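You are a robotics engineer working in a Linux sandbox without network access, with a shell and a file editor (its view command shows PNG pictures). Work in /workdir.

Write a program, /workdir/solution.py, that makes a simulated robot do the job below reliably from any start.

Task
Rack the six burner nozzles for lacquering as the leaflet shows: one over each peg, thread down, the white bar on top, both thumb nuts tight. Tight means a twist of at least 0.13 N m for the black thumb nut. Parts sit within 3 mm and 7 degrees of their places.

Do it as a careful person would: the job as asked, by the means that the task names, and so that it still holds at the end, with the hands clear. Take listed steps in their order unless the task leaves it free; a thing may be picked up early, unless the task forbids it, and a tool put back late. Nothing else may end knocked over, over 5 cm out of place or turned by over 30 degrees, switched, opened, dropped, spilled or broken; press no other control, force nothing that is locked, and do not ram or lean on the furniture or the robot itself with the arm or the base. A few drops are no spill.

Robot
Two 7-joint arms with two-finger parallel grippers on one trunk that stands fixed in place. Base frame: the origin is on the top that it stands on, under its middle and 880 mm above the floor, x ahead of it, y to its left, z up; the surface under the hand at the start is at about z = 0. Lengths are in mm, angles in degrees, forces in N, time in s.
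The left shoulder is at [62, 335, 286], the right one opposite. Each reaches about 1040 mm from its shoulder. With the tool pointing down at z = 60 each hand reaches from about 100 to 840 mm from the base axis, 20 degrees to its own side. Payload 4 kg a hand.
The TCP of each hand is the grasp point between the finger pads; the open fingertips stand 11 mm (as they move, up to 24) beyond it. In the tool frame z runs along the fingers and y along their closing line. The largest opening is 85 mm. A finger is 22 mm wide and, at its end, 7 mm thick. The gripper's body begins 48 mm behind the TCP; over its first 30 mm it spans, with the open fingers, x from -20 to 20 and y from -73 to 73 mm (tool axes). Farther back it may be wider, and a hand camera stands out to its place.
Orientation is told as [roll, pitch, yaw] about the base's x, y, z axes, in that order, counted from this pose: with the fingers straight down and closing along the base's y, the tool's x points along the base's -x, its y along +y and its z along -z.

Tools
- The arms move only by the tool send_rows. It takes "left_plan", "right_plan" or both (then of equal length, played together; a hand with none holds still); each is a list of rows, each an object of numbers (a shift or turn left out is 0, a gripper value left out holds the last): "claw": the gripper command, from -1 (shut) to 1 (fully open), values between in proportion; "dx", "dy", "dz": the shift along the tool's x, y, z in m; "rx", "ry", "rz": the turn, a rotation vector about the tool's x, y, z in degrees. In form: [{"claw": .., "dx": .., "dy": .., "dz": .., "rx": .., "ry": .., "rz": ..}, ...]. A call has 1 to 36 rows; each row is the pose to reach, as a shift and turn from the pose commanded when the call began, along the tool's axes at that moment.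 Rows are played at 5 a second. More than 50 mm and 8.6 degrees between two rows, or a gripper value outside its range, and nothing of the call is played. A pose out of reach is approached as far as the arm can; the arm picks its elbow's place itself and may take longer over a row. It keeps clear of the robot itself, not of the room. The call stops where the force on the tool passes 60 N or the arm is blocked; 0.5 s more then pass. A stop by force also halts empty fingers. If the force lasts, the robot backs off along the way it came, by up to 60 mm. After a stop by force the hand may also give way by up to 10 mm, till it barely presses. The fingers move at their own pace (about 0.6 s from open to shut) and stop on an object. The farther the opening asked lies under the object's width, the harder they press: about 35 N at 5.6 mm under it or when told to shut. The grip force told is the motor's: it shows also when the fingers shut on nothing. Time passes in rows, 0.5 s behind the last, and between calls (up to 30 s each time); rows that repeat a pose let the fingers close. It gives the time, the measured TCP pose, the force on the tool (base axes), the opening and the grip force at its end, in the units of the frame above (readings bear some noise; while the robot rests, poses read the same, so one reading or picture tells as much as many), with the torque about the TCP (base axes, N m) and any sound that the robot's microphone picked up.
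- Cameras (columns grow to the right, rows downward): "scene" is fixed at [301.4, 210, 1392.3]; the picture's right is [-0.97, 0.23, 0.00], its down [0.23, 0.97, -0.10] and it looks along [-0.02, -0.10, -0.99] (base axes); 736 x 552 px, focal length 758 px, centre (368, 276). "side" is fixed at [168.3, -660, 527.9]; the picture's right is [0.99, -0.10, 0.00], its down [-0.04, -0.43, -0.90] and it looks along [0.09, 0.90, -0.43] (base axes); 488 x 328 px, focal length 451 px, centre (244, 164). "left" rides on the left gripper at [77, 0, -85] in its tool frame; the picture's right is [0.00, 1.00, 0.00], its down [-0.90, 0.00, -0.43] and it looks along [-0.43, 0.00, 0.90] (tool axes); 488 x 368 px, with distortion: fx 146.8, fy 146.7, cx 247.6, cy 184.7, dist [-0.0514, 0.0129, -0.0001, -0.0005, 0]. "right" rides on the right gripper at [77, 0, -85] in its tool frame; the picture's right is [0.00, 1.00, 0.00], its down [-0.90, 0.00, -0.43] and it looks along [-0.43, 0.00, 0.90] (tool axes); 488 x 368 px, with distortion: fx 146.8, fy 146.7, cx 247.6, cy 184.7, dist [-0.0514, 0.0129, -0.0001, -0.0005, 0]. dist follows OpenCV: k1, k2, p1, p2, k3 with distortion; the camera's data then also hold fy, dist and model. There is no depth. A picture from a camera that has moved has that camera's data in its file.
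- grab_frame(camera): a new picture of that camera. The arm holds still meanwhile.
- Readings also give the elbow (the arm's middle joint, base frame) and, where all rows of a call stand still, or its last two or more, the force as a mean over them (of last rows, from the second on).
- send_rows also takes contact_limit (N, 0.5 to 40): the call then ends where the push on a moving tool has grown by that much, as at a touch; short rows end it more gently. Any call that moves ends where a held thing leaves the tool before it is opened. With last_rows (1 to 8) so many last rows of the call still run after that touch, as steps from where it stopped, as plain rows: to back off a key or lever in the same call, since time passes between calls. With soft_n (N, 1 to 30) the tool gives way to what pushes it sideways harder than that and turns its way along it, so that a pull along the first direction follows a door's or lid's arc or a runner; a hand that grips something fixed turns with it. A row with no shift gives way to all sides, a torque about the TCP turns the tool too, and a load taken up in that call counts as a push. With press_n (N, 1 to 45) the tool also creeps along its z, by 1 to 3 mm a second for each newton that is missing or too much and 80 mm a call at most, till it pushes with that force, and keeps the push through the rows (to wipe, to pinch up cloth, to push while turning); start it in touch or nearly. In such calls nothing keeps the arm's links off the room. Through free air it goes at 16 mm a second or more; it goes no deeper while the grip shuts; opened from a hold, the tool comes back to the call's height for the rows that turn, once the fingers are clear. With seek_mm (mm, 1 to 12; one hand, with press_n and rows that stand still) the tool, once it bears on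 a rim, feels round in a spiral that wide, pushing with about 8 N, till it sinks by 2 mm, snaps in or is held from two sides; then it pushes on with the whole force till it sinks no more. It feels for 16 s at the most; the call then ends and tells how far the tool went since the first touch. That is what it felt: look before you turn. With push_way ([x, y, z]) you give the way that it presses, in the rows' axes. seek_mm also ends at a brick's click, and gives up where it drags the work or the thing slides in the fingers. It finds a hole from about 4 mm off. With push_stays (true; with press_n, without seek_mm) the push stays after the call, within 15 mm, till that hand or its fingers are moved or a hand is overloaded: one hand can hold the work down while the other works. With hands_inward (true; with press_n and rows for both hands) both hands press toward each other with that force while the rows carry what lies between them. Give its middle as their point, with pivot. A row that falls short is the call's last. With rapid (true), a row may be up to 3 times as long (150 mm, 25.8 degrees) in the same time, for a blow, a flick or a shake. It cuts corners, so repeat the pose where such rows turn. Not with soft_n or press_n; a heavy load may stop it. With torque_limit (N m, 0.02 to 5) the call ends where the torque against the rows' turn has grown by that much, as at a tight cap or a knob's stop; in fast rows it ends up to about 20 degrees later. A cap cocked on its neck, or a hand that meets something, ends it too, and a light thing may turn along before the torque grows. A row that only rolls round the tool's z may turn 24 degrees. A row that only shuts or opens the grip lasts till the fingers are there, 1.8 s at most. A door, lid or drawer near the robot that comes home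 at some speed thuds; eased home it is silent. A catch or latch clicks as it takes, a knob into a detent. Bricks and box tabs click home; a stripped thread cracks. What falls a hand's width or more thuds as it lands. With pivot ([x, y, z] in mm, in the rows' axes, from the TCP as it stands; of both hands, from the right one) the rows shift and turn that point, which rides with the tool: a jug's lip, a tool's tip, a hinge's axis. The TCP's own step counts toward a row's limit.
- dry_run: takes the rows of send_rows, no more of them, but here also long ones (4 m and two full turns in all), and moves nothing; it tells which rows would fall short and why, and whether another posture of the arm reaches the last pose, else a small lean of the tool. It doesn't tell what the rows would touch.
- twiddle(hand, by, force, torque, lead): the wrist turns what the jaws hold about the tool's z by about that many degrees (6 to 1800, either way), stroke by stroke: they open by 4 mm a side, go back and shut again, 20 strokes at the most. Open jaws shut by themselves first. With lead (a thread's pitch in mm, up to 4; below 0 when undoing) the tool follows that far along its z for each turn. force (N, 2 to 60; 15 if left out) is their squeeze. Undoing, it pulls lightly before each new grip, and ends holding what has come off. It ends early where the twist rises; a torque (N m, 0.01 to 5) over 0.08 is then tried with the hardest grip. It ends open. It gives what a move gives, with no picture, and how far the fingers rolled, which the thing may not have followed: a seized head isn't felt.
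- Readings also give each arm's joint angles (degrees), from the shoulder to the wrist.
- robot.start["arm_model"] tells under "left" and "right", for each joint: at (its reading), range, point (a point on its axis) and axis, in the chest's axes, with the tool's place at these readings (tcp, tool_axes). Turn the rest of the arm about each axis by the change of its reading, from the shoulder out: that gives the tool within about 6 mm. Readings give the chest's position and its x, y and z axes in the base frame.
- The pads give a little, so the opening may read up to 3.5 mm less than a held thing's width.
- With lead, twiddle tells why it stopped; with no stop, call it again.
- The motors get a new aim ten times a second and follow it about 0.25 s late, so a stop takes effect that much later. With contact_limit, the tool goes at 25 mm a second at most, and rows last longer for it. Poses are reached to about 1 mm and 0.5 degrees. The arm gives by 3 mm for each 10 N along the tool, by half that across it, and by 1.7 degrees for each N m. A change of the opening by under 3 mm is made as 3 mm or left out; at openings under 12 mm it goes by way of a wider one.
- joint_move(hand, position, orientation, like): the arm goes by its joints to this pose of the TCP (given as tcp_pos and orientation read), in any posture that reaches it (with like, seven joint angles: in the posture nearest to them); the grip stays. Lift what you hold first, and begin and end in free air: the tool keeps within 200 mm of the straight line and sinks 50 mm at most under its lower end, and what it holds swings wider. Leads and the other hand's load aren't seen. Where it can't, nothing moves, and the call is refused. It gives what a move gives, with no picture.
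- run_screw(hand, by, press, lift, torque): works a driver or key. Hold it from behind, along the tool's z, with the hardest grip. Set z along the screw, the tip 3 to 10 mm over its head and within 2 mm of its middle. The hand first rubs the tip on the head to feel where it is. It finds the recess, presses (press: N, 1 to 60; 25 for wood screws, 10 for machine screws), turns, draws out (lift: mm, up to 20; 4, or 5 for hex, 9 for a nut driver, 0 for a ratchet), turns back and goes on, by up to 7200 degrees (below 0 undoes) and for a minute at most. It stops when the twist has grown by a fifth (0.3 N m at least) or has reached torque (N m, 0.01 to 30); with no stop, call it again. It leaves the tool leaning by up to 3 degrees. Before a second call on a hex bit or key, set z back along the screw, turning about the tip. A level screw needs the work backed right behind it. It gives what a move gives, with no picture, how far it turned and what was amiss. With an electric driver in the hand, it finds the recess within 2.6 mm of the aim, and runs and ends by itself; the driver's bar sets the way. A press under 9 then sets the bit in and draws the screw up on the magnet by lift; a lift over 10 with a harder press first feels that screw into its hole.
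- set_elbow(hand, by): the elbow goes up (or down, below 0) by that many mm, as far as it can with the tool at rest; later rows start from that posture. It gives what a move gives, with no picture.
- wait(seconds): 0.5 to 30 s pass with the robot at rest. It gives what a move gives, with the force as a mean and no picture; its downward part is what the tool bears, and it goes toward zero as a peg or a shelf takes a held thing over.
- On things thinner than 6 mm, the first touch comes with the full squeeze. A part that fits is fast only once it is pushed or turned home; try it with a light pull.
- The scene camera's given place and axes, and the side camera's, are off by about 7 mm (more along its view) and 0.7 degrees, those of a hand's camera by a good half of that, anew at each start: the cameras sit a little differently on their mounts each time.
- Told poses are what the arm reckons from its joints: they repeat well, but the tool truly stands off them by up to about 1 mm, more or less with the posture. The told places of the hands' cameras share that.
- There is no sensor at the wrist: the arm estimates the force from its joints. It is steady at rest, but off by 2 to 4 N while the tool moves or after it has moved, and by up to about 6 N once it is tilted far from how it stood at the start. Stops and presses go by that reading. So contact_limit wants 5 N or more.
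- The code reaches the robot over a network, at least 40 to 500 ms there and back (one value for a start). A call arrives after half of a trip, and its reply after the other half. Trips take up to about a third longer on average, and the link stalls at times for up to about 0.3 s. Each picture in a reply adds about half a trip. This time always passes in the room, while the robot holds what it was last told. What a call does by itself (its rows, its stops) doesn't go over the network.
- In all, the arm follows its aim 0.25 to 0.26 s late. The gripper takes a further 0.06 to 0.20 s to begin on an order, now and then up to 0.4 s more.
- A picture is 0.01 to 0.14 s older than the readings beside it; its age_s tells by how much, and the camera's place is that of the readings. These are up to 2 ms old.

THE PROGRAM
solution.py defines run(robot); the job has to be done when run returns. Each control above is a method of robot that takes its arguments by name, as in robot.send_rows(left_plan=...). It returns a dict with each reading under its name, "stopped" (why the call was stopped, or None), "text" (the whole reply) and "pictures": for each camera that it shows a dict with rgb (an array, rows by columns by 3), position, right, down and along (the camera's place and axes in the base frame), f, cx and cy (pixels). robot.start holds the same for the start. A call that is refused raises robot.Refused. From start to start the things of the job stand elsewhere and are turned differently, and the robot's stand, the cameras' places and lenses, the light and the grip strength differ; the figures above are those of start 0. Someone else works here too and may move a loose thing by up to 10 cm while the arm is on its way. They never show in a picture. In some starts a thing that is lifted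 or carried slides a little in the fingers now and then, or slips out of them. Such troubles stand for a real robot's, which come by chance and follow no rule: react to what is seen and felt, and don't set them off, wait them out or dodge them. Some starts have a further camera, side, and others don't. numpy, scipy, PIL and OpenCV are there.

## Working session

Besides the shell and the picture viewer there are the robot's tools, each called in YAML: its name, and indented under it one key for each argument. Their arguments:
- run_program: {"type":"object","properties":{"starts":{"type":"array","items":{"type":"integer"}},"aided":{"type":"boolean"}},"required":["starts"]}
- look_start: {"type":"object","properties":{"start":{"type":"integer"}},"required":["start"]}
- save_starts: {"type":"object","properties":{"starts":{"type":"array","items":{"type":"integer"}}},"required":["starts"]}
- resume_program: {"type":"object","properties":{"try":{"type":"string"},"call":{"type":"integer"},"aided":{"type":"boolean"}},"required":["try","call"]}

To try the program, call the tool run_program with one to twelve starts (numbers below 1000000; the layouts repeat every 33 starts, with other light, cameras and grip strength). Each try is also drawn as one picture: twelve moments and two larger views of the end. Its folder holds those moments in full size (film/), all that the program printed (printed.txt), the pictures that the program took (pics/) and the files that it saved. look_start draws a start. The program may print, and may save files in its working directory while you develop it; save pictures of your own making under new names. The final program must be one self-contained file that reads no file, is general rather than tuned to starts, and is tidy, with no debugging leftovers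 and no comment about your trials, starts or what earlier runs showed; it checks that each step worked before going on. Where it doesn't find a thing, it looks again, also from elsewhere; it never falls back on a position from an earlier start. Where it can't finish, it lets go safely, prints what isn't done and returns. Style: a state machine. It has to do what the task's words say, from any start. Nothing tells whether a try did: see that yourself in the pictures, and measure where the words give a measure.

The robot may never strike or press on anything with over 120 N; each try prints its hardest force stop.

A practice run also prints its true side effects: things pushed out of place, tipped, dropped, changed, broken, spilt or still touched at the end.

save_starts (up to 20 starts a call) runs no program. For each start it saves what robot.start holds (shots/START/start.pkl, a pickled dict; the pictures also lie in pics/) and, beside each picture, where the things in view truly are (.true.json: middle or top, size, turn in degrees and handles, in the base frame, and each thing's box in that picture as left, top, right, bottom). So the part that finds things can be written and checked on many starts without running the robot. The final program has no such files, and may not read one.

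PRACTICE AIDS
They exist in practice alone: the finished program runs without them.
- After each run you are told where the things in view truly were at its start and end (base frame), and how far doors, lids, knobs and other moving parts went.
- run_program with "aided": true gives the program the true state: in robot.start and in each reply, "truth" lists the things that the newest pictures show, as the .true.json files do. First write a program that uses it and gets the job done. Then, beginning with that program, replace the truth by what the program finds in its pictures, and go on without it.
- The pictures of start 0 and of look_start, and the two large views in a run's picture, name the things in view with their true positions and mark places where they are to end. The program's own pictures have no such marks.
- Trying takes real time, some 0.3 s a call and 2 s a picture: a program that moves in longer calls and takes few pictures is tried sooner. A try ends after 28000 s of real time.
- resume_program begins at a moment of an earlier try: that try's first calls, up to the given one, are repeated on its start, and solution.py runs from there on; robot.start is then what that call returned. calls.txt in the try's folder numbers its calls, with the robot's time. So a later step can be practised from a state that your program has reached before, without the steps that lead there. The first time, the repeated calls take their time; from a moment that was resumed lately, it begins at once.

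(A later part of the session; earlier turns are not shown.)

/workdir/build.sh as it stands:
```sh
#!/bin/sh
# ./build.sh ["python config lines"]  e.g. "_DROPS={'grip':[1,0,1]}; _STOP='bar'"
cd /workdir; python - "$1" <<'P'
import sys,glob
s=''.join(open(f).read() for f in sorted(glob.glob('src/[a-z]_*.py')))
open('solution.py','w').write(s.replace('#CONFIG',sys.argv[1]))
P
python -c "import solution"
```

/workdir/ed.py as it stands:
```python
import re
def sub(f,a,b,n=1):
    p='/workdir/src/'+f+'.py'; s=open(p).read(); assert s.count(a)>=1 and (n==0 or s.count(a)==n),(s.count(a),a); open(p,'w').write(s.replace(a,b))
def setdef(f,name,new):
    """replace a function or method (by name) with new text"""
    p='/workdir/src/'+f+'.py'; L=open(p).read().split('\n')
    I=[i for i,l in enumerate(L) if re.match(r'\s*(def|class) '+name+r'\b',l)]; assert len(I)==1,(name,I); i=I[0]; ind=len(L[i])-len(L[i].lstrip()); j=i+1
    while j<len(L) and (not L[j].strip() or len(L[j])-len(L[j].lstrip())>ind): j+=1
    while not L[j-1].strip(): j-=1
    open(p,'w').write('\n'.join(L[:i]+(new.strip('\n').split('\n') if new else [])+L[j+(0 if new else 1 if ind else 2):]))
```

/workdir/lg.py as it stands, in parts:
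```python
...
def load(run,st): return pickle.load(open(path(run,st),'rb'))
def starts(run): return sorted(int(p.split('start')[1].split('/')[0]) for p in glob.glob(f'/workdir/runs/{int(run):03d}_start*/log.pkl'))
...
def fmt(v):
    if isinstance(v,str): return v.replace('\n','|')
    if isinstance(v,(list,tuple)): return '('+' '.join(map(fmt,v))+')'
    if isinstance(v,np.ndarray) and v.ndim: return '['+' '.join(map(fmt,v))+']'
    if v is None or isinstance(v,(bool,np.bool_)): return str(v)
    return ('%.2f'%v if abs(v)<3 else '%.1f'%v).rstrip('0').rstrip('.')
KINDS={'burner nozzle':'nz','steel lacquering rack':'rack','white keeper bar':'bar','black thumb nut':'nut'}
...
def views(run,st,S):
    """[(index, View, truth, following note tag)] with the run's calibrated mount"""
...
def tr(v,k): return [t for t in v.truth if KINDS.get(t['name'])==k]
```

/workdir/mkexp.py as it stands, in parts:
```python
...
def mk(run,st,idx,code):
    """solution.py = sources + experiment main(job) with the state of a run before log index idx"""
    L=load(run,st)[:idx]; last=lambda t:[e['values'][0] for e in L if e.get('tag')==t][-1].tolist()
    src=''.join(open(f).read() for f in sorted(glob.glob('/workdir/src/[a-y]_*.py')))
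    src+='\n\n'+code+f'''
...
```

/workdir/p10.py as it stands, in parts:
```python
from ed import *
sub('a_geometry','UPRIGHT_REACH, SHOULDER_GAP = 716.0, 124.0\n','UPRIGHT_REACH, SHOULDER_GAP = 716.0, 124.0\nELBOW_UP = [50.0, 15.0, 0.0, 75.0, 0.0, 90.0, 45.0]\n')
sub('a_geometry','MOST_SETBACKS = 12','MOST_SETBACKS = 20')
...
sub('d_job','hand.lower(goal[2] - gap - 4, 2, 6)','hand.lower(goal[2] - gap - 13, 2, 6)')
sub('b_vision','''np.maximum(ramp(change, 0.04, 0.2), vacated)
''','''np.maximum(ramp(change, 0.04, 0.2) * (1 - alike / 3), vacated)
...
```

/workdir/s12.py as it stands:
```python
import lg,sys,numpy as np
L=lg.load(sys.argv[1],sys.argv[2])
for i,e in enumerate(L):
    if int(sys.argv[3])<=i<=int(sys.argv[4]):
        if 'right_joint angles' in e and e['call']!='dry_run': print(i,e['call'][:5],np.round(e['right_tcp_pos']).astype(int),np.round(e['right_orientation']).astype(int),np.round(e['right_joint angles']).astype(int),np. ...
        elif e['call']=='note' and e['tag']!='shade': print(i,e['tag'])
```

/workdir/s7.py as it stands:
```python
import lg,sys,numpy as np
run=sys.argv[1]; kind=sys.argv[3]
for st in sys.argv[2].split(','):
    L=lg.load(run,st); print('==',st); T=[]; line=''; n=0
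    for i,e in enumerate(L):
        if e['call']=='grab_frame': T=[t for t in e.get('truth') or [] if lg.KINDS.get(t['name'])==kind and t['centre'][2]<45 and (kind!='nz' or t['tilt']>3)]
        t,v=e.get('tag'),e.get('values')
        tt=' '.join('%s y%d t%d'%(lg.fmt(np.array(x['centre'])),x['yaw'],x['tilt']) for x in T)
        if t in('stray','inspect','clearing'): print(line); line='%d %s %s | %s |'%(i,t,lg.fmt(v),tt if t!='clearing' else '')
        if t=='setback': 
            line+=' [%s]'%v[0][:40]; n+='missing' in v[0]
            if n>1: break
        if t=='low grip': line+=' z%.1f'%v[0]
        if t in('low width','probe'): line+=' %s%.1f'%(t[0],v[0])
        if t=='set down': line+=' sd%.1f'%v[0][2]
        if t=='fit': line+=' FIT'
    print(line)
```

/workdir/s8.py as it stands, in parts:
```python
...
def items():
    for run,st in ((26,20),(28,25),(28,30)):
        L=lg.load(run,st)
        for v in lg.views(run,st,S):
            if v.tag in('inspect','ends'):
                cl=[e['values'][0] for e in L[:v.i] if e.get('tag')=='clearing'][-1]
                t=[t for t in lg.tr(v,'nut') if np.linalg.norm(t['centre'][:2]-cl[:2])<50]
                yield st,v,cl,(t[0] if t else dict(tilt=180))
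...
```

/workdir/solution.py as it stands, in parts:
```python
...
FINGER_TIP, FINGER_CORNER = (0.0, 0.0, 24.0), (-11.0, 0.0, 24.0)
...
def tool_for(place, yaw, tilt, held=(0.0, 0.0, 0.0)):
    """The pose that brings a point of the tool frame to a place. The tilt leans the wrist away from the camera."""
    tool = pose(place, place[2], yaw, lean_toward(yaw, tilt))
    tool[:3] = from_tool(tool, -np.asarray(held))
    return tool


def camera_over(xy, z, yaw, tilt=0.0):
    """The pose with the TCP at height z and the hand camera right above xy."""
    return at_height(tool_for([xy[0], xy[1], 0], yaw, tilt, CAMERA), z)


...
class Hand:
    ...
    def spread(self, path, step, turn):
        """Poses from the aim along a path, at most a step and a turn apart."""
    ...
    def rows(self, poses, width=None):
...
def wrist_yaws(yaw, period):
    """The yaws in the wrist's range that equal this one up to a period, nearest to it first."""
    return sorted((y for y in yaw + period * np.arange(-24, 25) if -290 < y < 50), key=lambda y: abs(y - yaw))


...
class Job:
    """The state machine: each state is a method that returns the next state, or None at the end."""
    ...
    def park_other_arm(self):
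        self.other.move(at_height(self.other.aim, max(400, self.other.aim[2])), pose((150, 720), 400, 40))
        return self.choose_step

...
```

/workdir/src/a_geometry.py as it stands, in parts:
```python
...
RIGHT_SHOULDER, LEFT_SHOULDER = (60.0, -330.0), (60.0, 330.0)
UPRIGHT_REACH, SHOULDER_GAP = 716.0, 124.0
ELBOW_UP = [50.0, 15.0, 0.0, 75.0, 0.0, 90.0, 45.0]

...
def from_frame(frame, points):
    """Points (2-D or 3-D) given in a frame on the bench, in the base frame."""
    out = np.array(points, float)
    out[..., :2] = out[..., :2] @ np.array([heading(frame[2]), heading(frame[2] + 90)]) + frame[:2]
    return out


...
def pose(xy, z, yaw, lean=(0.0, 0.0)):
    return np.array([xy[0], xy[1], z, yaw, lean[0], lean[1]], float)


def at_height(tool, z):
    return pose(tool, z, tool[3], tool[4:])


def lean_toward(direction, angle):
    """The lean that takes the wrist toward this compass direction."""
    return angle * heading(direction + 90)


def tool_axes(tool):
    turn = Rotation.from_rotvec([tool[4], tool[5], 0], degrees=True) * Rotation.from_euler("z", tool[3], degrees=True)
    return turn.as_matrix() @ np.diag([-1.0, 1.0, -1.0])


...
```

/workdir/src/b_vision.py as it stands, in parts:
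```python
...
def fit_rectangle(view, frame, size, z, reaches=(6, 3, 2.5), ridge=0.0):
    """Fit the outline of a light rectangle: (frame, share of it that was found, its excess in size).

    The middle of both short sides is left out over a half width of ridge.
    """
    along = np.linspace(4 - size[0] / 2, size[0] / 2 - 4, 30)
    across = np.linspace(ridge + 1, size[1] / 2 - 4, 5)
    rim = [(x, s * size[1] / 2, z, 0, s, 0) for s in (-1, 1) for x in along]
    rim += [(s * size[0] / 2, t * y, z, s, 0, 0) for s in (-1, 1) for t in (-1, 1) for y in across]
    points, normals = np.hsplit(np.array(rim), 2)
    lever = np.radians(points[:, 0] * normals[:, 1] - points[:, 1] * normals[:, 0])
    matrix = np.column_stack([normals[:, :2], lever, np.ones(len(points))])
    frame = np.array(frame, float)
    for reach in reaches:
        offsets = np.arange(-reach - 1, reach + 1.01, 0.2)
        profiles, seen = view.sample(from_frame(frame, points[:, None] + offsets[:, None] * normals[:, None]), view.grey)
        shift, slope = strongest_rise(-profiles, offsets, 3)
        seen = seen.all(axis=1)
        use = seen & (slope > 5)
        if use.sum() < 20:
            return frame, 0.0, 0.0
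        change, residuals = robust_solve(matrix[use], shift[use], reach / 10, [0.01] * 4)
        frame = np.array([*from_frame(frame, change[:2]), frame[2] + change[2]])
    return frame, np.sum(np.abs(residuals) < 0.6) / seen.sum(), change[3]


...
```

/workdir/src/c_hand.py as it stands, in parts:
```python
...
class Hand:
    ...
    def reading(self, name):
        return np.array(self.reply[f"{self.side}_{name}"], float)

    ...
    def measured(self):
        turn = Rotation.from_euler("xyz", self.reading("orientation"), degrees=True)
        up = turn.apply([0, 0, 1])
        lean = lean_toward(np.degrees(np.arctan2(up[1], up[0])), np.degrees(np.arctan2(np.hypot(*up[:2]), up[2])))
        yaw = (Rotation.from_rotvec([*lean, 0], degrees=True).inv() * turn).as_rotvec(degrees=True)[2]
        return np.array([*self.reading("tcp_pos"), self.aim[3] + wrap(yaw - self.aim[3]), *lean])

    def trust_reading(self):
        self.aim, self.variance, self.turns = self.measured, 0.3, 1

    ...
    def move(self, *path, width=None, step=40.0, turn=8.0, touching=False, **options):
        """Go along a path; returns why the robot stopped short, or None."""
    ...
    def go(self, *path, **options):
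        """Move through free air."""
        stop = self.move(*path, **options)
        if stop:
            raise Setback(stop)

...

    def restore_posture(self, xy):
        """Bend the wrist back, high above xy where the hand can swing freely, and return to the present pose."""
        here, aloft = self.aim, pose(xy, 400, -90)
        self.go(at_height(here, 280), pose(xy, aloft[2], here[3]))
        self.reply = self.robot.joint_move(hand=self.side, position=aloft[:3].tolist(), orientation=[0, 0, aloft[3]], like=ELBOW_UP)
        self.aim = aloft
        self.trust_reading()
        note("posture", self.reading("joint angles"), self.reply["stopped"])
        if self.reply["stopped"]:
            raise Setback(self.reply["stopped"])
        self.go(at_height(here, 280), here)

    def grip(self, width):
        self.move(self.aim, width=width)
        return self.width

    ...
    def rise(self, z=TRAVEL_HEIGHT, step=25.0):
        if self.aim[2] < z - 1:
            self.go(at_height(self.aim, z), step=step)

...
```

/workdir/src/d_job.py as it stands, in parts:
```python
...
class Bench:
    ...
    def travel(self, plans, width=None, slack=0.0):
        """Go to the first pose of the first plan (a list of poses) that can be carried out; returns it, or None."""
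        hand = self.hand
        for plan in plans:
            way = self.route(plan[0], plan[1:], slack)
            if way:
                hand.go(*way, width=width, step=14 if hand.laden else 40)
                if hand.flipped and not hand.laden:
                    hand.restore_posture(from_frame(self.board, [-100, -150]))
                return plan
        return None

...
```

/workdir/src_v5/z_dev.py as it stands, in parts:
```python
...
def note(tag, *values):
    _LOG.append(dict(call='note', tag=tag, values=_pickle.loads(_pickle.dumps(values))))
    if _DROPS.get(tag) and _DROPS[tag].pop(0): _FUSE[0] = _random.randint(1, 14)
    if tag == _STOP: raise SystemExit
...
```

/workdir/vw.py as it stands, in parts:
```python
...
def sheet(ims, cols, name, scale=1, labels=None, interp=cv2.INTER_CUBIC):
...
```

```bash
cd /workdir && cat mkexp.py; python - <<'E'
from ed import *
setdef('c_hand','restore_posture','''
    def restore_posture(self, xy):
        """Bend the wrist back, high above xy and with the hand nearly in line with the forearm, and return to this pose."""
        here, away = self.aim, xy[:2] - RIGHT_SHOULDER
        aloft = pose(xy, 390, -90, lean_toward(np.degrees(np.arctan2(away[1], away[0])), -42))
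        self.move(at_height(here, 290))
        self.move(pose(aloft, aloft[2], here[3], aloft[4:]))
        if self.aim[2] > 330:
            angles = Rotation.from_matrix(tool_axes(aloft) * [-1, 1, -1]).as_euler("xyz", degrees=True)
            self.reply = self.robot.joint_move(hand=self.side, position=aloft[:3].tolist(), orientation=angles.tolist(), like=ELBOW_UP)
            self.aim = aloft
            self.trust_reading()
            note("posture", self.reading("joint angles"), self.reply["stopped"])
        self.go(at_height(here, 290), here)
''')
sub('a_geometry','ELBOW_UP = [50.0, 15.0, 0.0, 75.0, 0.0, 90.0, 45.0]','ELBOW_UP = [50.0, 15.0, 0.0, 100.0, 0.0, 30.0, 45.0]')
E
./build.sh; python lg.py 30 28 setback,rack,fit,seek,push,grip,DROP,stop | grep -v grips | grep -v "the force on" | cut -c1-150 | awk '!/rack/ || $4 $5 != p {print} {p=$4 $5}' | head -70
```

```text
import sys; from lg import *
def mk(run,st,idx,code):
    """solution.py = sources + experiment main(job) with the state of a run before log index idx"""
    L=load(run,st)[:idx]; last=lambda t:[e['values'][0] for e in L if e.get('tag')==t][-1].tolist()
    src=''.join(open(f).read() for f in sorted(glob.glob('/workdir/src/[a-y]_*.py')))
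    src+='\n\n'+code+f'''
def run(robot):
    job=Job(robot); job.hand.mount=np.array({last('mount')}); job.bench.rack=np.array({last('rack')}); job.calibrated=True; job.bench.board=np.array({last('board')})
    if job.hand.aim[3]>50: job.hand.aim[3]-=360
    main(job,job.hand)
'''+open('/workdir/src/z_dev.py').read()
    open('/workdir/solution.py','w').write(src); print('call',sum(e['call']!='note' for e in L))
== 28
42 36s rack [216.1 68.8 -92.1] 0.88 -0.36
53 44s grip 15.7 [0.45 0.13 10.3] 1.51 [0.16 0.97 10.3]
59 52s fit the nozzle 0.2 [-0.5 -0.9 4.3]
65 56s rack [216.3 69.2 -92.1] 1 -0.38
80 61s grip 15.9 [-0.54 -0.52 9.6] 2.21 [-0.19 -0.32 9.6]
86 69s fit the nozzle 0.7 [-0.6 -0.9 4.2]
92 73s rack [216.2 69.1 -92.1] 1 -0.33
107 81s grip 15.7 [-0.61 0.02 11.1] 2.05 [-0.41 -0.83 11.1]
113 90s fit the nozzle 0.4 [-0.7 -1.6 2.5]
119 94s rack [216.1 68.9 -92.1] 0.85 -0.39
134 100s grip 15.9 [-0.74 0.14 9.9] 1.22 [-0.04 0.56 9.9]
140 109s fit the nozzle 0.3 [-0.7 -1.8 4.8]
146 113s rack [216 69 -92.1] 0.99 -0.37
161 120s grip 15.7 [0.26 -0.01 10.5] 1.03 [-0.24 0.27 10.5]
165 125s DROP
167 126s setback the held thing left the tool (injected)
174 130s rack [216.3 69.3 -92] 1 -0.37
225 162s grip 15.7 [-0.6 0.19 10.1] 2.2 [-0.35 0.06 10.1]
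231 173s fit the nozzle 0.2 [-0.5 -1.7 2.8]
237 176s rack [216 68.7 -92.1] 0.97 -0.38
298   STOP stopped in row 16 (right hand): the held thing left the tool; the comm [122.5 -34.8 109.4]
299 224s setback stopped in row 16 (right hand): the held thing left the tool; the commanded pose
306 231s rack [216.2 68.9 -92.1] 0.75 -0.33
357 262s grip 15.1 [-0.45 0.06 9.7] 1.47 [-0.02 -0.06 9.7]
363 269s fit the nozzle 26.1 [0.2 0.4 -0.3]
365 271s push the nozzle 25.9 [0.2 0.6 1.5]
366   STOP stopped in row 3 (right hand): it sank and bears again, or is held fro [218.3 128.7 71.1]
367 280s seek the nozzle [0.03 4.4 16.9 0.02 -0.81 -0.37] [-0.3 0.3 0.7] stopped in row 3 (right hand): it sank and bears again, or is held from two s
369 298s seek the nozzle [0.63 9.6 8.6 -0.48 -1.23 -0.54] [-1.5 0.7 6.4] None
370 298s setback the nozzle didn't go on
383 313s rack [220.5 71.4 -95.1] 0.93 -0.33
493   STOP stopped in row 4 (right hand): the arm was blocked (upper arm on somet [126.5 -42.2 49.1]
494 412s setback stopped in row 4 (right hand): the arm was blocked (upper arm on something outsi
510 426s rack [220.4 71.3 -95] 0.93 -0.35
757 628s setback a fallen nozzle couldn't be stood up
763 633s rack [220.5 70.9 -95.1] 0.75 -0.39
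869   STOP stopped in row 5 (right hand): the held thing left the tool; the comma [135.3 -55.3 65.6]
870 733s setback stopped in row 5 (right hand): the held thing left the tool; the commanded pose 
877 740s rack [220.5 71.1 -95.1] 1 -0.37
1005 836s grip 15.7 [-0.09 -0.21 10.1] 2.1 [-0.12 -0.24 10.1]
1011 844s fit the nozzle 0.2 [-0.1 -2.4 3.4]
1017 848s rack [217.2 66.5 -100.4] 0.62 -0.39
1124 943s grip 15.7 [-0.16 -0.07 9.7] 1.75 [0.19 0.17 9.7]
1130 949s fit the nozzle 32 [0.5 -1.6 0.4]
1132 951s push the nozzle 32 [0.8 -1.3 -0.2]
1134 968s seek the nozzle [2.06 1.21 31.4 -0.97 0.41 0.02] [0.2 1 6.6] None
1136 984s seek the nozzle [2.16 0.51 30.8 -0.57 0.39 -0.08] [0 0.3 7.6] None
1137 984s setback the nozzle didn't go on
1150 999s rack [217.9 60 -97.5] 0.57 -0.42
1159 1005s rack [212.9 19.9 -97.5] 0.8 -0.38
1210 1036s grip 15.7 [-0.45 -0.32 10.4] 1.81 [-0.3 0.57 10.4]
1216 1045s fit the nozzle 0.3 [0.7 -0.7 1.8]
1222 1049s rack [212.8 19.9 -97.5] 1 -0.36
1241 1061s DROP
1243 1062s setback the held thing left the tool (injected)
1263 1084s fit the bar 1.3 [0.8 -1 5.8]
1269 1088s rack [212.9 20.2 -97.5] 1 -0.37
1322 1116s fit the nut 0 [2.4 -2.1 5.5]
1328 1120s rack [212.9 20 -97.5] 0.93 -0.39
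1352 1138s DROP
1354 1139s setback the held thing left the tool (injected)
1361 1144s rack [212.7 19.7 -97.5] 0.81 -0.37
1399 1156s setback the fingers couldn't take a fallen nut
1405 1162s rack [212.7 20.1 -97.6] 0.88 -0.34
1449 1174s setback the fingers couldn't take a fallen nut
1455 1181s rack [212.9 19.7 -97.5] 0.99 -0.39
1499 1192s setback the fingers couldn't take a fallen nut
1505 1199s rack [212.9 19.9 -97.5] 0.81 -0.37
1549 1210s setback the fingers couldn't take a fallen nut
```

```bash
cd /workdir && python s7.py 30 28 nz | cut -c1-230 | head -40; cat > e8.py <<'E'
import lg,solution as S,vw,numpy as np,cv2,sys
run,st=sys.argv[1:3]; want=[int(x) for x in sys.argv[3].split(',')]
A=lg.views(run,st,S); V=[min(A,key=lambda v:abs(v.i-w+0.4)) for w in want]
for v in V: print(v.i,v.tag,lg.fmt(v.tool),[(lg.KINDS[t['name']],np.round(t['centre']).astype(int).tolist(),t['tilt']) for t in v.truth if t['name'] in lg.KINDS and (t['tilt']>3 or np.linalg.norm(t['centre']-v.tool[:3])<40)])
vw.sheet([v.rgb[40:280,104:384] for v in V],4,'a',1.4,[v.i for v in V])
E
python e8.py 30 28 351,356,382,509,1004,1016,1123,1149
```

```text
== 28
 FIT FIT FIT FIT [the held thing left the tool (injected)] FIT
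280 stray (nozzle (0.54 318.4 32.8 8 96)) | [319 34 8] y177 t89 |
283 clearing ([122.4 -35.2 -30] 22.3 22.3 [-240 -140]) |  | z0.4 l15.7 [stopped in row 16 (right hand): the held] FIT [the nozzle didn't go on]
426 stray (nozzle (0.65 211.8 -55 8 100)) | [211 -49 8] y-166 t89 |
429 clearing ([123.8 -33 -30] 21.7 21.7 [-240 -140]) |  | z0.5 l15.7 sd0.3
454 inspect (0.79 0.45 [4 -6 174] 1.36) | [128 -37 8] y62 t89 | z0.3 l15.7 sd0.4
479 inspect (0.81 0.46 [-1 -4 358] 0.58) | [123 -34 8] y-117 t89 | z-0.2 l15.7 [stopped in row 4 (right hand): the arm w]
557 stray (nozzle (0.68 114.8 -37.3 8 148)) | [116 -37 8] y56 t89 |
581 clearing ([122.8 45.2 -30] 47.7 22.1 [-240 -60]) |  | z0.5 l15.7 sd0.9
606 inspect (0.84 0.43 [0 1 174] 1.46) | [124 48 8] y-121 t89 | z0.5 l15.7 sd0.6
631 inspect (0.82 0.37 [-1 -2 362] 0.93) | [122 45 8] y59 t89 | z21.6 l0.0
645 inspect (0.84 0.39 [-1 -2 362] 0.97) | [122 45 8] y59 t89 | z22.1 l0.0
659 inspect (0.85 0.37 [-1 -2 362] 0.74) | [122 45 8] y59 t89 | z21.7 l0.0
673 inspect (0.85 0.36 [-1 -2 362] 0.93) | [122 45 8] y59 t89 | z21.5 l0.0
687 inspect (0.84 0.36 [-1 -2 362] 0.92) | [122 45 8] y59 t89 | z22.2 l0.0
701 inspect (0.83 0.39 [-1 -3 362] 0.53) | [122 45 8] y59 t89 | z21.5 l0.0
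715 inspect (0.84 0.37 [-1 -3 362] 0.66) | [122 45 8] y59 t89 | z22.0 l0.0
729 inspect (0.84 0.41 [-1 -3 358] 0.64) | [122 45 8] y59 t89 | z22.3 l0.0
743 inspect (0.83 0.37 [-1 -2 362] 0.93) | [122 45 8] y59 t89 | z22.8 l0.0 [a fallen nozzle couldn't be stood up]
806 stray (nozzle (0.71 121.6 42.3 8 148)) | [122 45 8] y59 t89 |
809 clearing ([122.1 -54.7 0] 20.4 20.4 [-240 -160]) |  | z0.4 l15.7 sd0.4
834 inspect (0.83 0.37 [2 5 176] 1.09) | [125 -47 8] y-89 t89 | z0.4 l15.7 sd0.4
859 inspect (0.82 0.32 [0 -1 0] 1) | [122 -55 8] y90 t89 | z-0.5 l15.7 [stopped in row 5 (right hand): the held ]
920 stray (nozzle (0.55 127.4 -55.5 8 4)) | [128 -54 8] y94 t89 |
951 clearing ([121.9 25 -30] 39.3 19.9 [-240 -80]) |  | z0.5 l15.7 sd0.5
976 inspect (0.83 0.42 [0 -2 362] 0.78) | [123 25 8] y60 t89 | z-0.2 l15.7 sd0.8
996 inspect (0.58 1.58 [9 -11 90] 0.49) |  | FIT
1060 stray (nozzle (0.5 231.3 153.4 8 72)) | [229 146 8] y-14 t89 |
1070 clearing ([123.8 -54.6 0] 50.2 46.4 [-240 -160]) |  | z-0.4 l15.7 sd0.3
1095 inspect (0.82 0.4 [-9 0 16] 0.93) | [114 -54 8] y111 t89 | z7.7 l14.8 sd0.3
1115 inspect (0.54 1.99 [-9 3 244] 0.12) |  | FIT [the nozzle didn't go on] FIT [the held thing left the tool (injected)] FIT p22.0 FIT p22.0 [the held thing left the tool (injected)] p13.6
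1398 clearing ([123.7 65.6 0] 69.1 52.1 [-240 -40]) |  | [the fingers couldn't take a fallen nut] p13.6
1448 clearing ([123.7 65.6 0] 69.2 52.1 [-240 -40]) |  | [the fingers couldn't take a fallen nut] p13.6
1498 clearing ([123.7 65.6 0] 68.9 51.8 [-240 -40]) |  | [the fingers couldn't take a fallen nut] p13.6
1548 clearing ([123.7 65.6 0] 69 51.9 [-240 -40]) |  | [the fingers couldn't take a fallen nut] p13.6
1598 clearing ([123.7 65.6 0] 68.9 51.8 [-240 -40]) |  | [the fingers couldn't take a fallen nut] p13.6
1642 clearing ([123.7 65.6 0] 69.2 52.3 [-240 -40]) |  | [the fingers couldn't take a fallen nut] p13.3
1692 clearing ([123.7 65.6 0] 69.1 52.1 [-240 -40]) |  | [the fingers couldn't take a fallen nut] p13.3
1742 clearing ([123.7 65.6 0] 69.1 52 [-240 -40]) |  | [the fingers couldn't take a fallen nut] p13.3
351 hover [217.2 -49.8 105.6 -92 -0.2 0.01] []
356 grip [216.9 -49.7 43.7 -92 -0.3 0.01] [('nz', [217, -50, 17], 180)]
382 rack [212.8 -8.1 124 -92.2 0 0.1] [('nz', [211, -49, 8], 89)]
509 rack [208.5 -2.6 124.8 -94.1 0.33 0.48] [('nz', [116, -37, 8], 89)]
1004 grip [130.7 18.7 44.1 -95.2 -0.09 0.11] [('nz', [131, 19, 17], 0)]
1016 rack [214 -5.6 124.7 -95.2 0.19 -0.12] [('nz', [229, 146, 8], 89)]
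1123 grip [115.7 -54.2 43.7 -100.5 -0.21 -0.06] [('nz', [116, -54, 17], 1)]
1149 rack [203.5 -8.9 124.2 -100 -0.71 0.02] []
```

View /workdir/v/a.png

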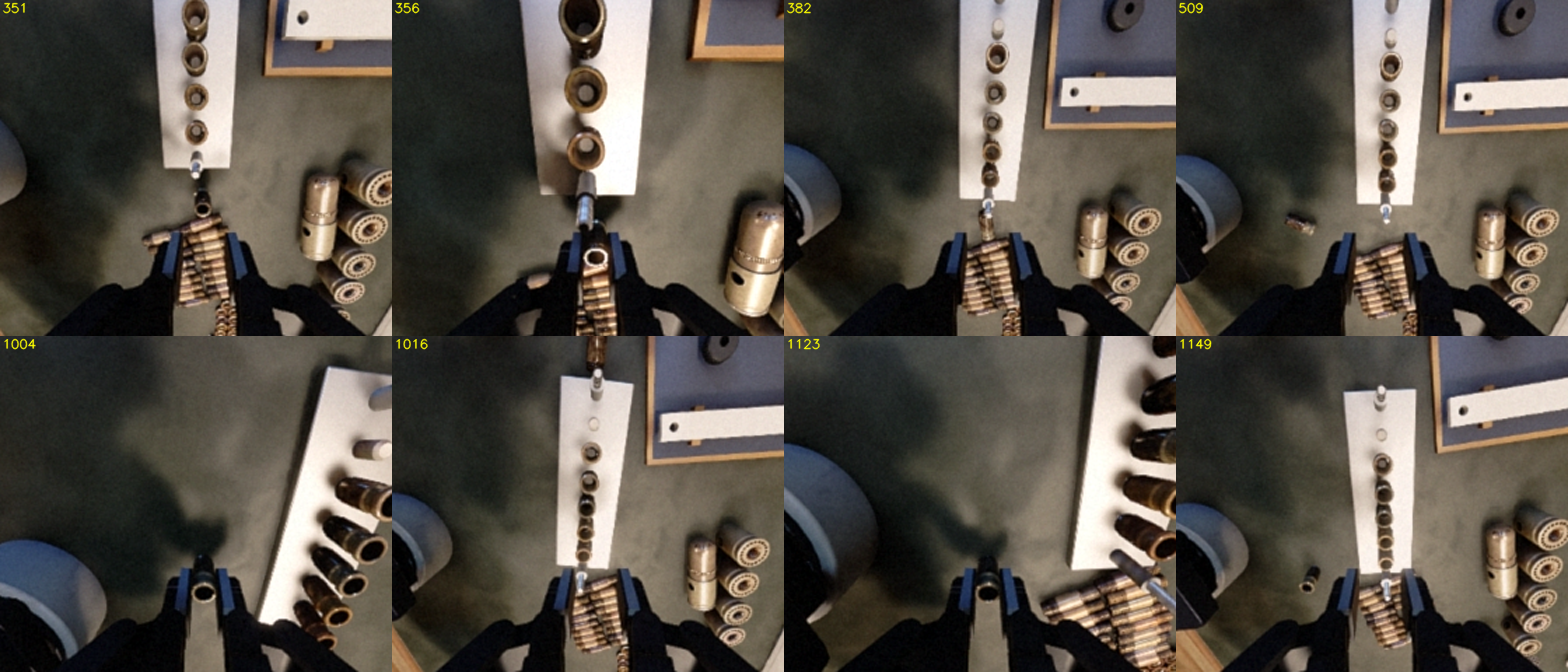

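```bash
cd /workdir && python s12.py 30 28 486 495 | cut -c1-110;  python s12.py 30 28 1148 1159 | cut -c1-140; python - <<'E'
from tab2 import *
import json
for i in (28,19):
    th={}
    for c in ('scene','right','left','side'):
        for t in json.load(open(f'/workdir/shots/{i}/pics/000_{c}.true.json'))['things']: th[(t['name'],tuple(t['centre']))]=t
    print(i,[(t['name'][:22],[int(v) for v in t['centre']],[int(v) for v in t['size']]) for t in th.values() if t['centre'][2]+t['size'][2]/2>70 and t['centre'][1]<330 and 'spanner' not in t['name']])
E
python s7.py 30 7 nz | cut -c1-200
```

```text
486 wait [130 -44  25] [  0  50 -32] [-14  88 -71 129  58  37  58] [ 466 -441  304] 
487 settle
488 low grip
489 send_ [131 -44  25] [  0  50 -32] [-14  88 -71 129  58  37  59] [ 466 -441  304] 
490 wait [131 -44  25] [  0  50 -32] [-14  88 -71 129  58  37  59] [ 466 -441  304] 
491 settle
492 low width
493 send_ [126 -42  49] [  0  50 -31] [-14  86 -74 130  55  38  58] [ 465 -441  319] stopped in row 4 (right h
494 setback
495 send_ [126 -42  25] [  0  50 -31] [-14  88 -70 129  58  36  59] [ 467 -437  303] 
1148 send_ [204  -9 124] [   0   -1 -100] [ 43  25 -30 118  19  42  -5] [ 193 -214  668] 
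1150 rack
1151 send_ [202  -7 280] [   0    0 -100] [ 36  11 -36 102   7  70   6] [ 127 -289  699] 
1152 send_ [300  54 279] [  0  -1 -90] [ 34  26 -36  84  15  76  19] [ 212 -233  666] 
1154 find rack
1155 find board
1157 send_ [201 -55 125] [  0   0 -97] [ 37  20 -32 126  18  38   0] [ 179 -248  681] 
1159 rack
28 [('cleaner lid', [391, 320, 223], [262, 162, 31]), ('nozzle rack leaflet', [566, -105, 115], [420, 173, 231]), ('ultrasonic cleaner', [391, 320, 105], [265, 165, 210])]
== 7
 FIT [the held thing left the tool (injected)] FIT [the held thing left the tool (injected)] FIT [the held thing left the tool (injected)]
318 stray (nozzle (0.72 366.3 101.5 8 76)) | [365 102 8] y167 t89 [457 89 8] y114 t89 [300 8 8] y35 t89 |
419 clearing ([133 -61 -30] 7.4 2.39 [-280 -240]) |  | z0.4 l15.7 sd0.6
444 inspect (0.64 0.29 [-2 0 178] 0.81) | [133 -61 8] y62 t89 [457 89 8] y114 t89 [300 8 8] y35 t89 | z0.5 l15.7 sd0.7
469 inspect (0.65 0.32 [-1 0 358] 0.5) | [133 -60 8] y-118 t89 [457 89 8] y114 t89 [300 8 8] y35 t89 | z-0.2 l15.0 sd0.4
489 inspect (0.58 1.61 [10 -4 286] 0.18) | [457 89 8] y114 t89 [300 8 8] y35 t89 | FIT
553 stray (nozzle (0.64 299.7 9 8 124)) | [457 89 8] y114 t89 [300 8 8] y35 t89 |
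661 clearing ([132.4 -61.9 -30] 7.5 2.41 [-280 -240]) |  | z-2.0 l33.6 sd-0.8
686 inspect (0.61 0.28 [-3 -2 174] 0.81) | [457 89 8] y114 t89 [132 -63 8] y61 t89 | z0.4 l15.7 sd8.0
711 inspect (0.58 0.31 [-3 -1 358] 0.7) | [457 89 8] y114 t89 [130 -63 8] y-120 t89 | z-0.2 l15.7 [stopped in row 19 (right hand): the held]
772 stray (nozzle (0.64 244.6 13.7 8 60)) | [457 89 8] y114 t89 [99 -52 8] y-163 t89 |
817 clearing ([119.8 39 -30] 8.3 3.2 [-280 -140]) |  | z11.3 l0.0 z0.1 l12.2 z-1.4 l12.2 z-1.3 l12.9 [the fingers couldn't take a fallen nozzl]
914 stray (nozzle (0.61 456.7 90.5 8 20)) | [457 89 8] y114 t89 [99 -52 8] y-163 t89 |
931 clearing ([130.8 99.8 -60] 4 3.2 [-260 -80]) |  | z0.5 l15.7 sd0.4
956 inspect (0.78 0.15 [-1 1 360] 0.53) | [131 100 8] y29 t89 [99 -52 8] y-163 t89 | z-0.2 l15.0 sd-0.1
976 inspect (0.74 1.9 [4 -16 148] 0.82) | [99 -52 8] y-163 t89 | FIT
1040 stray (nozzle (0.59 100.4 -52.3 8 104)) | [99 -52 8] y-163 t89 |
1057 clearing ([131.6 101 -60] 4.2 3.2 [-260 -80]) |  | z0.5 l15.7 sd0.3
1082 inspect (0.78 0.19 [-1 3 180] 0.05) | [132 102 8] y30 t89 | z0.5 l15.7 sd0.5
1107 inspect (0.8 0.15 [-2 3 360] 0.81) | [131 104 8] y-149 t89 | z-0.3 l15.0 sd-0.5
1127 inspect (0.71 1.97 [3 -14 152] 0.74) |  | FITTraceback (most recent call last):
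  File "<stdin>", line 7, in <module>
KeyError: 'size'
```

View /workdir/runs/030_start28/film.png

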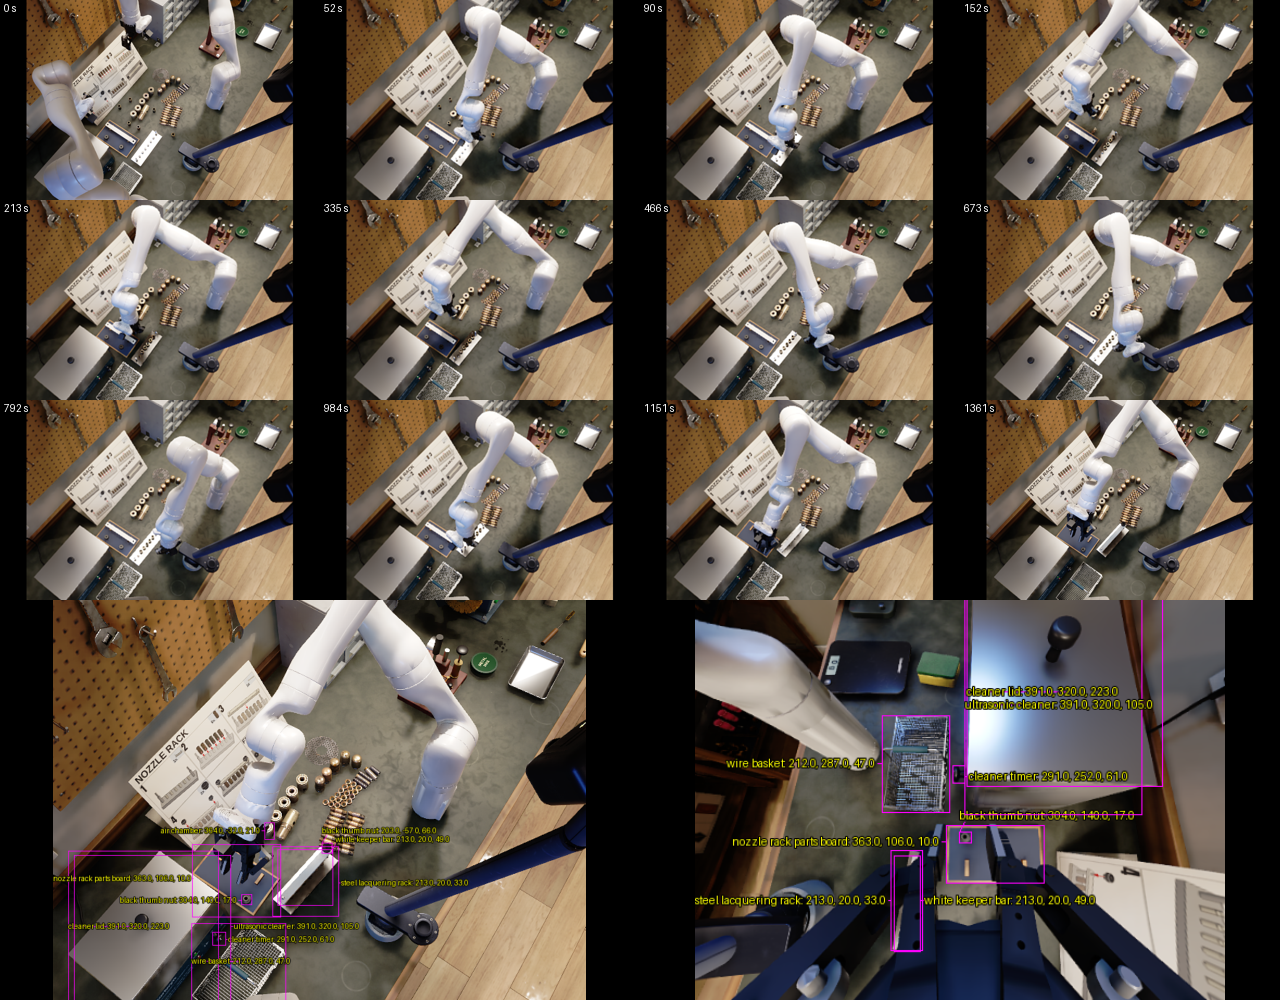

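```bash
cd /workdir
./build.sh; cat >> solution.py <<'E'
def run(robot):
    import re,pickle
    job=Job(robot); job.park_other_arm(); h=job.hand; out={}
    h.go(pose((250,0),260,-90)); h.go(pose((200,0),125,-90))
    for xy in [(100,-140),(160,-140),(100,-70),(160,-70),(130,0),(130,70),(130,140),(130,200),(320,60),(320,-60),(420,40)]:
        for d in range(-180,180,30):
            res=[]
            for y in wrist_yaws(d,360):
                for s in (-180,180):
                    if not -330<y+s<90: continue
                    grip = tool_for([*xy, 1], y, 50, FINGER_CORNER); goal = tool_for([*xy, 19], y+s, -40, FINGER_CORNER)
                    path=[camera_over(xy,125,y),at_height(grip, 80), grip, at_height(grip, 90), at_height(goal, 90), goal]
                    try: t=robot.dry_run(**h.rows(h.spread(path,100,30)))['text']
                    except robot.Refused as e: t='REF '+str(e)
                    res.append((y,s,t))
            out[xy,d]=res
    pickle.dump(out,open('scan.pkl','wb'))
E
```

```text
(no output)
```

run_program:
  starts: [28]
  aided: true

```text
start 28: the program ran to its end; ended at 22 s after 137 calls; force stops 0; side effects: none; picture: runs/031_start28/film.png
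truly, at the start (base frame, mm): steel lacquering rack middle [216.0, 69.0, 33.0], turned -92.0 degrees; burner nozzle middle [305.0, 10.0, 17.0], turned 168.0 degrees; burner nozzle middle [142.0, -50.0, 17.0], turned 12.0 degrees; burner nozzle middle [357.0, 17.0, 17.0], turned 156.0 degrees; burner nozzle middle [293.0, -111.0, 17.0], turned -81.0 degrees; burner nozzle middle [452.0, -30.0, 17.0], turned 164.0 degrees; burner nozzle middle [429.0, -93.0, 17.0], turned 180.0 degrees; white keeper bar middle [363.0, 81.0, 23.0], turned 0.0 degrees; black thumb nut middle [318.0, 134.0, 17.0], turned 90.0 degrees; black thumb nut middle [408.0, 134.0, 17.0], turned 90.0 degrees; cleaner lid middle [391.0, 320.0, 223.0], turned -92.0 degrees; 19 mm spanner middle [632.0, -323.0, 399.0], turned 166.0 degrees; 17 mm spanner middle [641.0, -95.0, 408.0], turned 165.0 degrees; nozzle rack leaflet middle [566.0, -105.0, 115.0], turned -93.0 degrees; ultrasonic cleaner middle [391.0, 320.0, 105.0], turned -92.0 degrees; air chamber middle [365.0, -192.0, 21.0], turned -125.0 degrees
truly, at the end (base frame, mm): steel lacquering rack middle [216.0, 69.0, 33.0], turned -92.0 degrees; burner nozzle middle [305.0, 10.0, 17.0], turned 168.0 degrees; burner nozzle middle [142.0, -50.0, 17.0], turned 12.0 degrees; burner nozzle middle [357.0, 17.0, 17.0], turned 156.0 degrees; burner nozzle middle [293.0, -111.0, 17.0], turned -81.0 degrees; burner nozzle middle [452.0, -30.0, 17.0], turned 164.0 degrees; burner nozzle middle [429.0, -93.0, 17.0], turned 180.0 degrees; white keeper bar middle [363.0, 81.0, 23.0], turned 0.0 degrees; black thumb nut middle [318.0, 134.0, 17.0], turned 90.0 degrees; black thumb nut middle [408.0, 134.0, 17.0], turned 90.0 degrees; threaded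 pipe nipple middle [215.0, -79.0, 6.0], turned -75.0 degrees; threaded pipe nipple middle [223.0, -93.0, 6.0], turned -82.0 degrees; threaded pipe nipple middle [173.0, -95.0, 6.0], turned -79.0 degrees; threaded pipe nipple middle [226.0, -105.0, 6.0], turned -83.0 degrees; threaded pipe nipple middle [177.0, -107.0, 6.0], turned -79.0 degrees; threaded pipe nipple middle [183.0, -118.0, 6.0], turned -79.0 degrees
```

```bash
cd /workdir && python - <<'E'
import pickle,glob,re,collections
o=pickle.load(open(sorted(glob.glob('runs/*/scan.pkl'))[-1],'rb')); C=collections.Counter()
def code(t):
    if 'every row' in t: return 'OK'
    m=re.search(r'\(row \d+: ([^;]*)',t); s=m.group(1) if m else t[:60]; C[s]+=1
    j=re.match(r'joint ([\d, ]+)',s)
    return 'j'+re.sub(r'\D','',j.group(1)) if j else s.split()[0][:3]
print(' '*11,*['%8d'%d for d in range(-180,180,30)])
for xy in dict.fromkeys(k[0] for k in o):
    print('%11s'%str(xy),*['%8s'%'/'.join(code(t) for y,s,t in o[xy,d]) for d in range(-180,180,30)])
print(C)
E
```

```text
                -180     -150     -120      -90      -60      -30        0       30       60       90      120      150
(100, -140)      the       j4    j4/j4       j4       j4       OK       OK       OK                OK      the      the
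(160, -140)       j4       j4    j4/j4       j4       j4       OK       OK       OK                OK       OK      the
 (100, -70)      the       j4    j4/j4       j4       j4       OK       OK       OK               the      the      the
 (160, -70)      the       j4    j4/j4       j4       j4       OK       OK       OK                OK       OK      the
   (130, 0)      the      the    j4/j4       j4       j4       OK       OK       OK                OK      the      the
  (130, 70)      the      the    j4/j4       j4       OK       OK       OK       OK               the      the       OK
 (130, 140)       OK      the  the/the      j67       OK       OK       OK       OK               the      the      the
 (130, 200)      the       OK  the/the       OK       OK       OK       OK       OK               the      the      the
  (320, 60)       OK       OK    j4/j4       OK       OK       OK       OK       OK                OK       OK       OK
 (320, -60)       j7       j4    j4/j4       OK       OK       OK       OK       OK                OK       OK       OK
  (420, 40)       OK       OK    OK/OK       OK       OK       OK       OK       j6                OK       OK       OK
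Counter({'joint 4 at its end (1 is at the shoulder)': 33, "the arm would meet the robot's body": 23, 'the arm would meet the other arm': 7, 'joint 6, 7 at its end (1 is at the shoulder)': 1, 'joint 7 at its end (1 is at the shoulder)': 1, 'joint 6 at its end (1 is at the shoulder)': 1})
```

```bash
cd /workdir; python - <<'E'
import lg,numpy as np,collections
W=[round(e['values'][0],1) for r in (27,29,30,21) for s in lg.starts(r) for e in lg.load(r,s) if e.get('tag')=='grip']
print(sorted(collections.Counter(W).items()))
from mkexp import mk
mk(30,28,353,'''
def main(job,h):
    xy=h.aim[:2].copy()
    def ladder(xy,top):
        out=[]
        for d in (5,4,3.3,2.6,2,1.3):
            h.go(pose(xy,top+34,-92),width=26); h.go(pose(xy,top+24-d,-92)); z=h.measured[2]; out.append('%.1f:%.1f'%(top+24-z,h.grip(0))); h.grip(26)
        print(out); h.rise(105)
    ladder(xy,34)
    p=from_frame(job.bench.rack,[11,0]); h.go(pose(p,105,-92)); ladder(p,44.5)
''')
E
```

```text
[(15.1, 1), (15.5, 22), (15.6, 94), (15.7, 77), (15.8, 1), (15.9, 5), (16.0, 19), (16.1, 12)]
call 260
```

resume_program:
  try: "030_start28"
  call: 260
  aided: true

```text
start 28: the program ran to its end; ended at 309 s after 53 calls; force stops 0; side effects: none; picture: runs/032_start28/film.png
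truly, at the start (base frame, mm): steel lacquering rack middle [216.0, 69.0, 33.0], turned -92.0 degrees; burner nozzle middle [305.0, 10.0, 17.0], turned 168.0 degrees; burner nozzle middle [142.0, -50.0, 17.0], turned 12.0 degrees; burner nozzle middle [357.0, 17.0, 17.0], turned 156.0 degrees; burner nozzle middle [293.0, -111.0, 17.0], turned -81.0 degrees; burner nozzle middle [452.0, -30.0, 17.0], turned 164.0 degrees; burner nozzle middle [429.0, -93.0, 17.0], turned 180.0 degrees; white keeper bar middle [363.0, 81.0, 23.0], turned 0.0 degrees; black thumb nut middle [318.0, 134.0, 17.0], turned 90.0 degrees; black thumb nut middle [408.0, 134.0, 17.0], turned 90.0 degrees; cleaner lid middle [391.0, 320.0, 223.0], turned -92.0 degrees; 19 mm spanner middle [632.0, -323.0, 399.0], turned 166.0 degrees; 17 mm spanner middle [641.0, -95.0, 408.0], turned 165.0 degrees; nozzle rack leaflet middle [566.0, -105.0, 115.0], turned -93.0 degrees; ultrasonic cleaner middle [391.0, 320.0, 105.0], turned -92.0 degrees; air chamber middle [365.0, -192.0, 21.0], turned -125.0 degrees
truly, at the end (base frame, mm): 
truly, parts that move: cleaner timer turns from 0 (shut) to 270 (open) degrees: 0 at the start, 0 to 0 on the way, 0 at the end
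['4.3:14.5', '4.3:14.5', '3.6:13.9', '3.2:13.6', '2.2:0.0', '1.1:0.0']
['4.5:15.7', '4.1:15.7', '3.3:15.1', '2.6:14.8', '1.8:14.5', '1.4:0.0']
```

```bash
cd /workdir && python - <<'E'
from ed import *
sub('b_vision','''    return frame, np.sum(np.abs(residuals) < 0.6) / seen.sum(), change[3]
''','''    ends = normals[:, 0] != 0
    use[use] = np.abs(residuals) < np.where(ends[use], 1.5, 0.6)
    return frame, np.sqrt(np.prod([use[side].sum() / max(seen[side].sum(), 1) for side in (ends, ~ends)])), change[3]
''')
E
./build.sh; cat > e9.py <<'E'
import lg,solution as S,numpy as np
from multiprocessing import Pool
def go(a):
    out=[]
    for v in lg.views(*a,S):
        if v.tag=='rack':
            f,sh,ex=S.fit_rectangle(v,v.note[0],S.PLATE_SIZE,10,ridge=14); t=lg.tr(v,'rack')
            out.append(('rack',*a,v.i,v.note[1],sh,np.linalg.norm(f[:2]-t[0]['centre'][:2]) if t else -1))
        if v.tag=='bar':
            f,sh,ex=S.fit_rectangle(v,v.note[1],S.BAR_SIZE,27); t=lg.tr(v,'bar')
            out.append(('bar',*a,v.i,v.note[2],sh,np.linalg.norm(np.r_[f[:2],23]-t[0]['centre']) if t else -1))
    return out
with Pool(2) as P: R=sum(P.map(go,[(r,s) for r in (27,28,29,30) for s in lg.starts(r)]),[])
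for k in('rack','bar'):
    X=[r for r in R if r[0]==k]; good=[r for r in X if 0<=r[-1]<2.5]
    print(k,len(X),'old',np.percentile([r[4] for r in good],[0,1,5,50]),'new',np.percentile([r[5] for r in good],[0,1,5,50]))
    print([lg.fmt(r[1:]) for r in X if r[-1]>=2.5 and r[4]>.3]); print([lg.fmt(r[1:]) for r in good if r[5]<.72])
E
python e9.py
```

```text
rack 543 old [0.74 0.78 0.81 0.95] new [0.95 0.98 0.99 1.  ]
['(30 28 1016 0.62 0 31.9)', '(30 28 1149 0.57 0 39.3)']
[]
bar 54 old [0.9  0.91 0.93 1.  ] new [0.99 0.99 1.   1.  ]
['(29 15 67 0.6 0.58 10.9)', '(29 19 67 0.65 0.59 8.9)', '(29 20 67 0.89 0.82 10.4)', '(30 4 412 0.64 0.72 123.4)', '(30 19 457 0.96 0.91 12.2)']
[]
```

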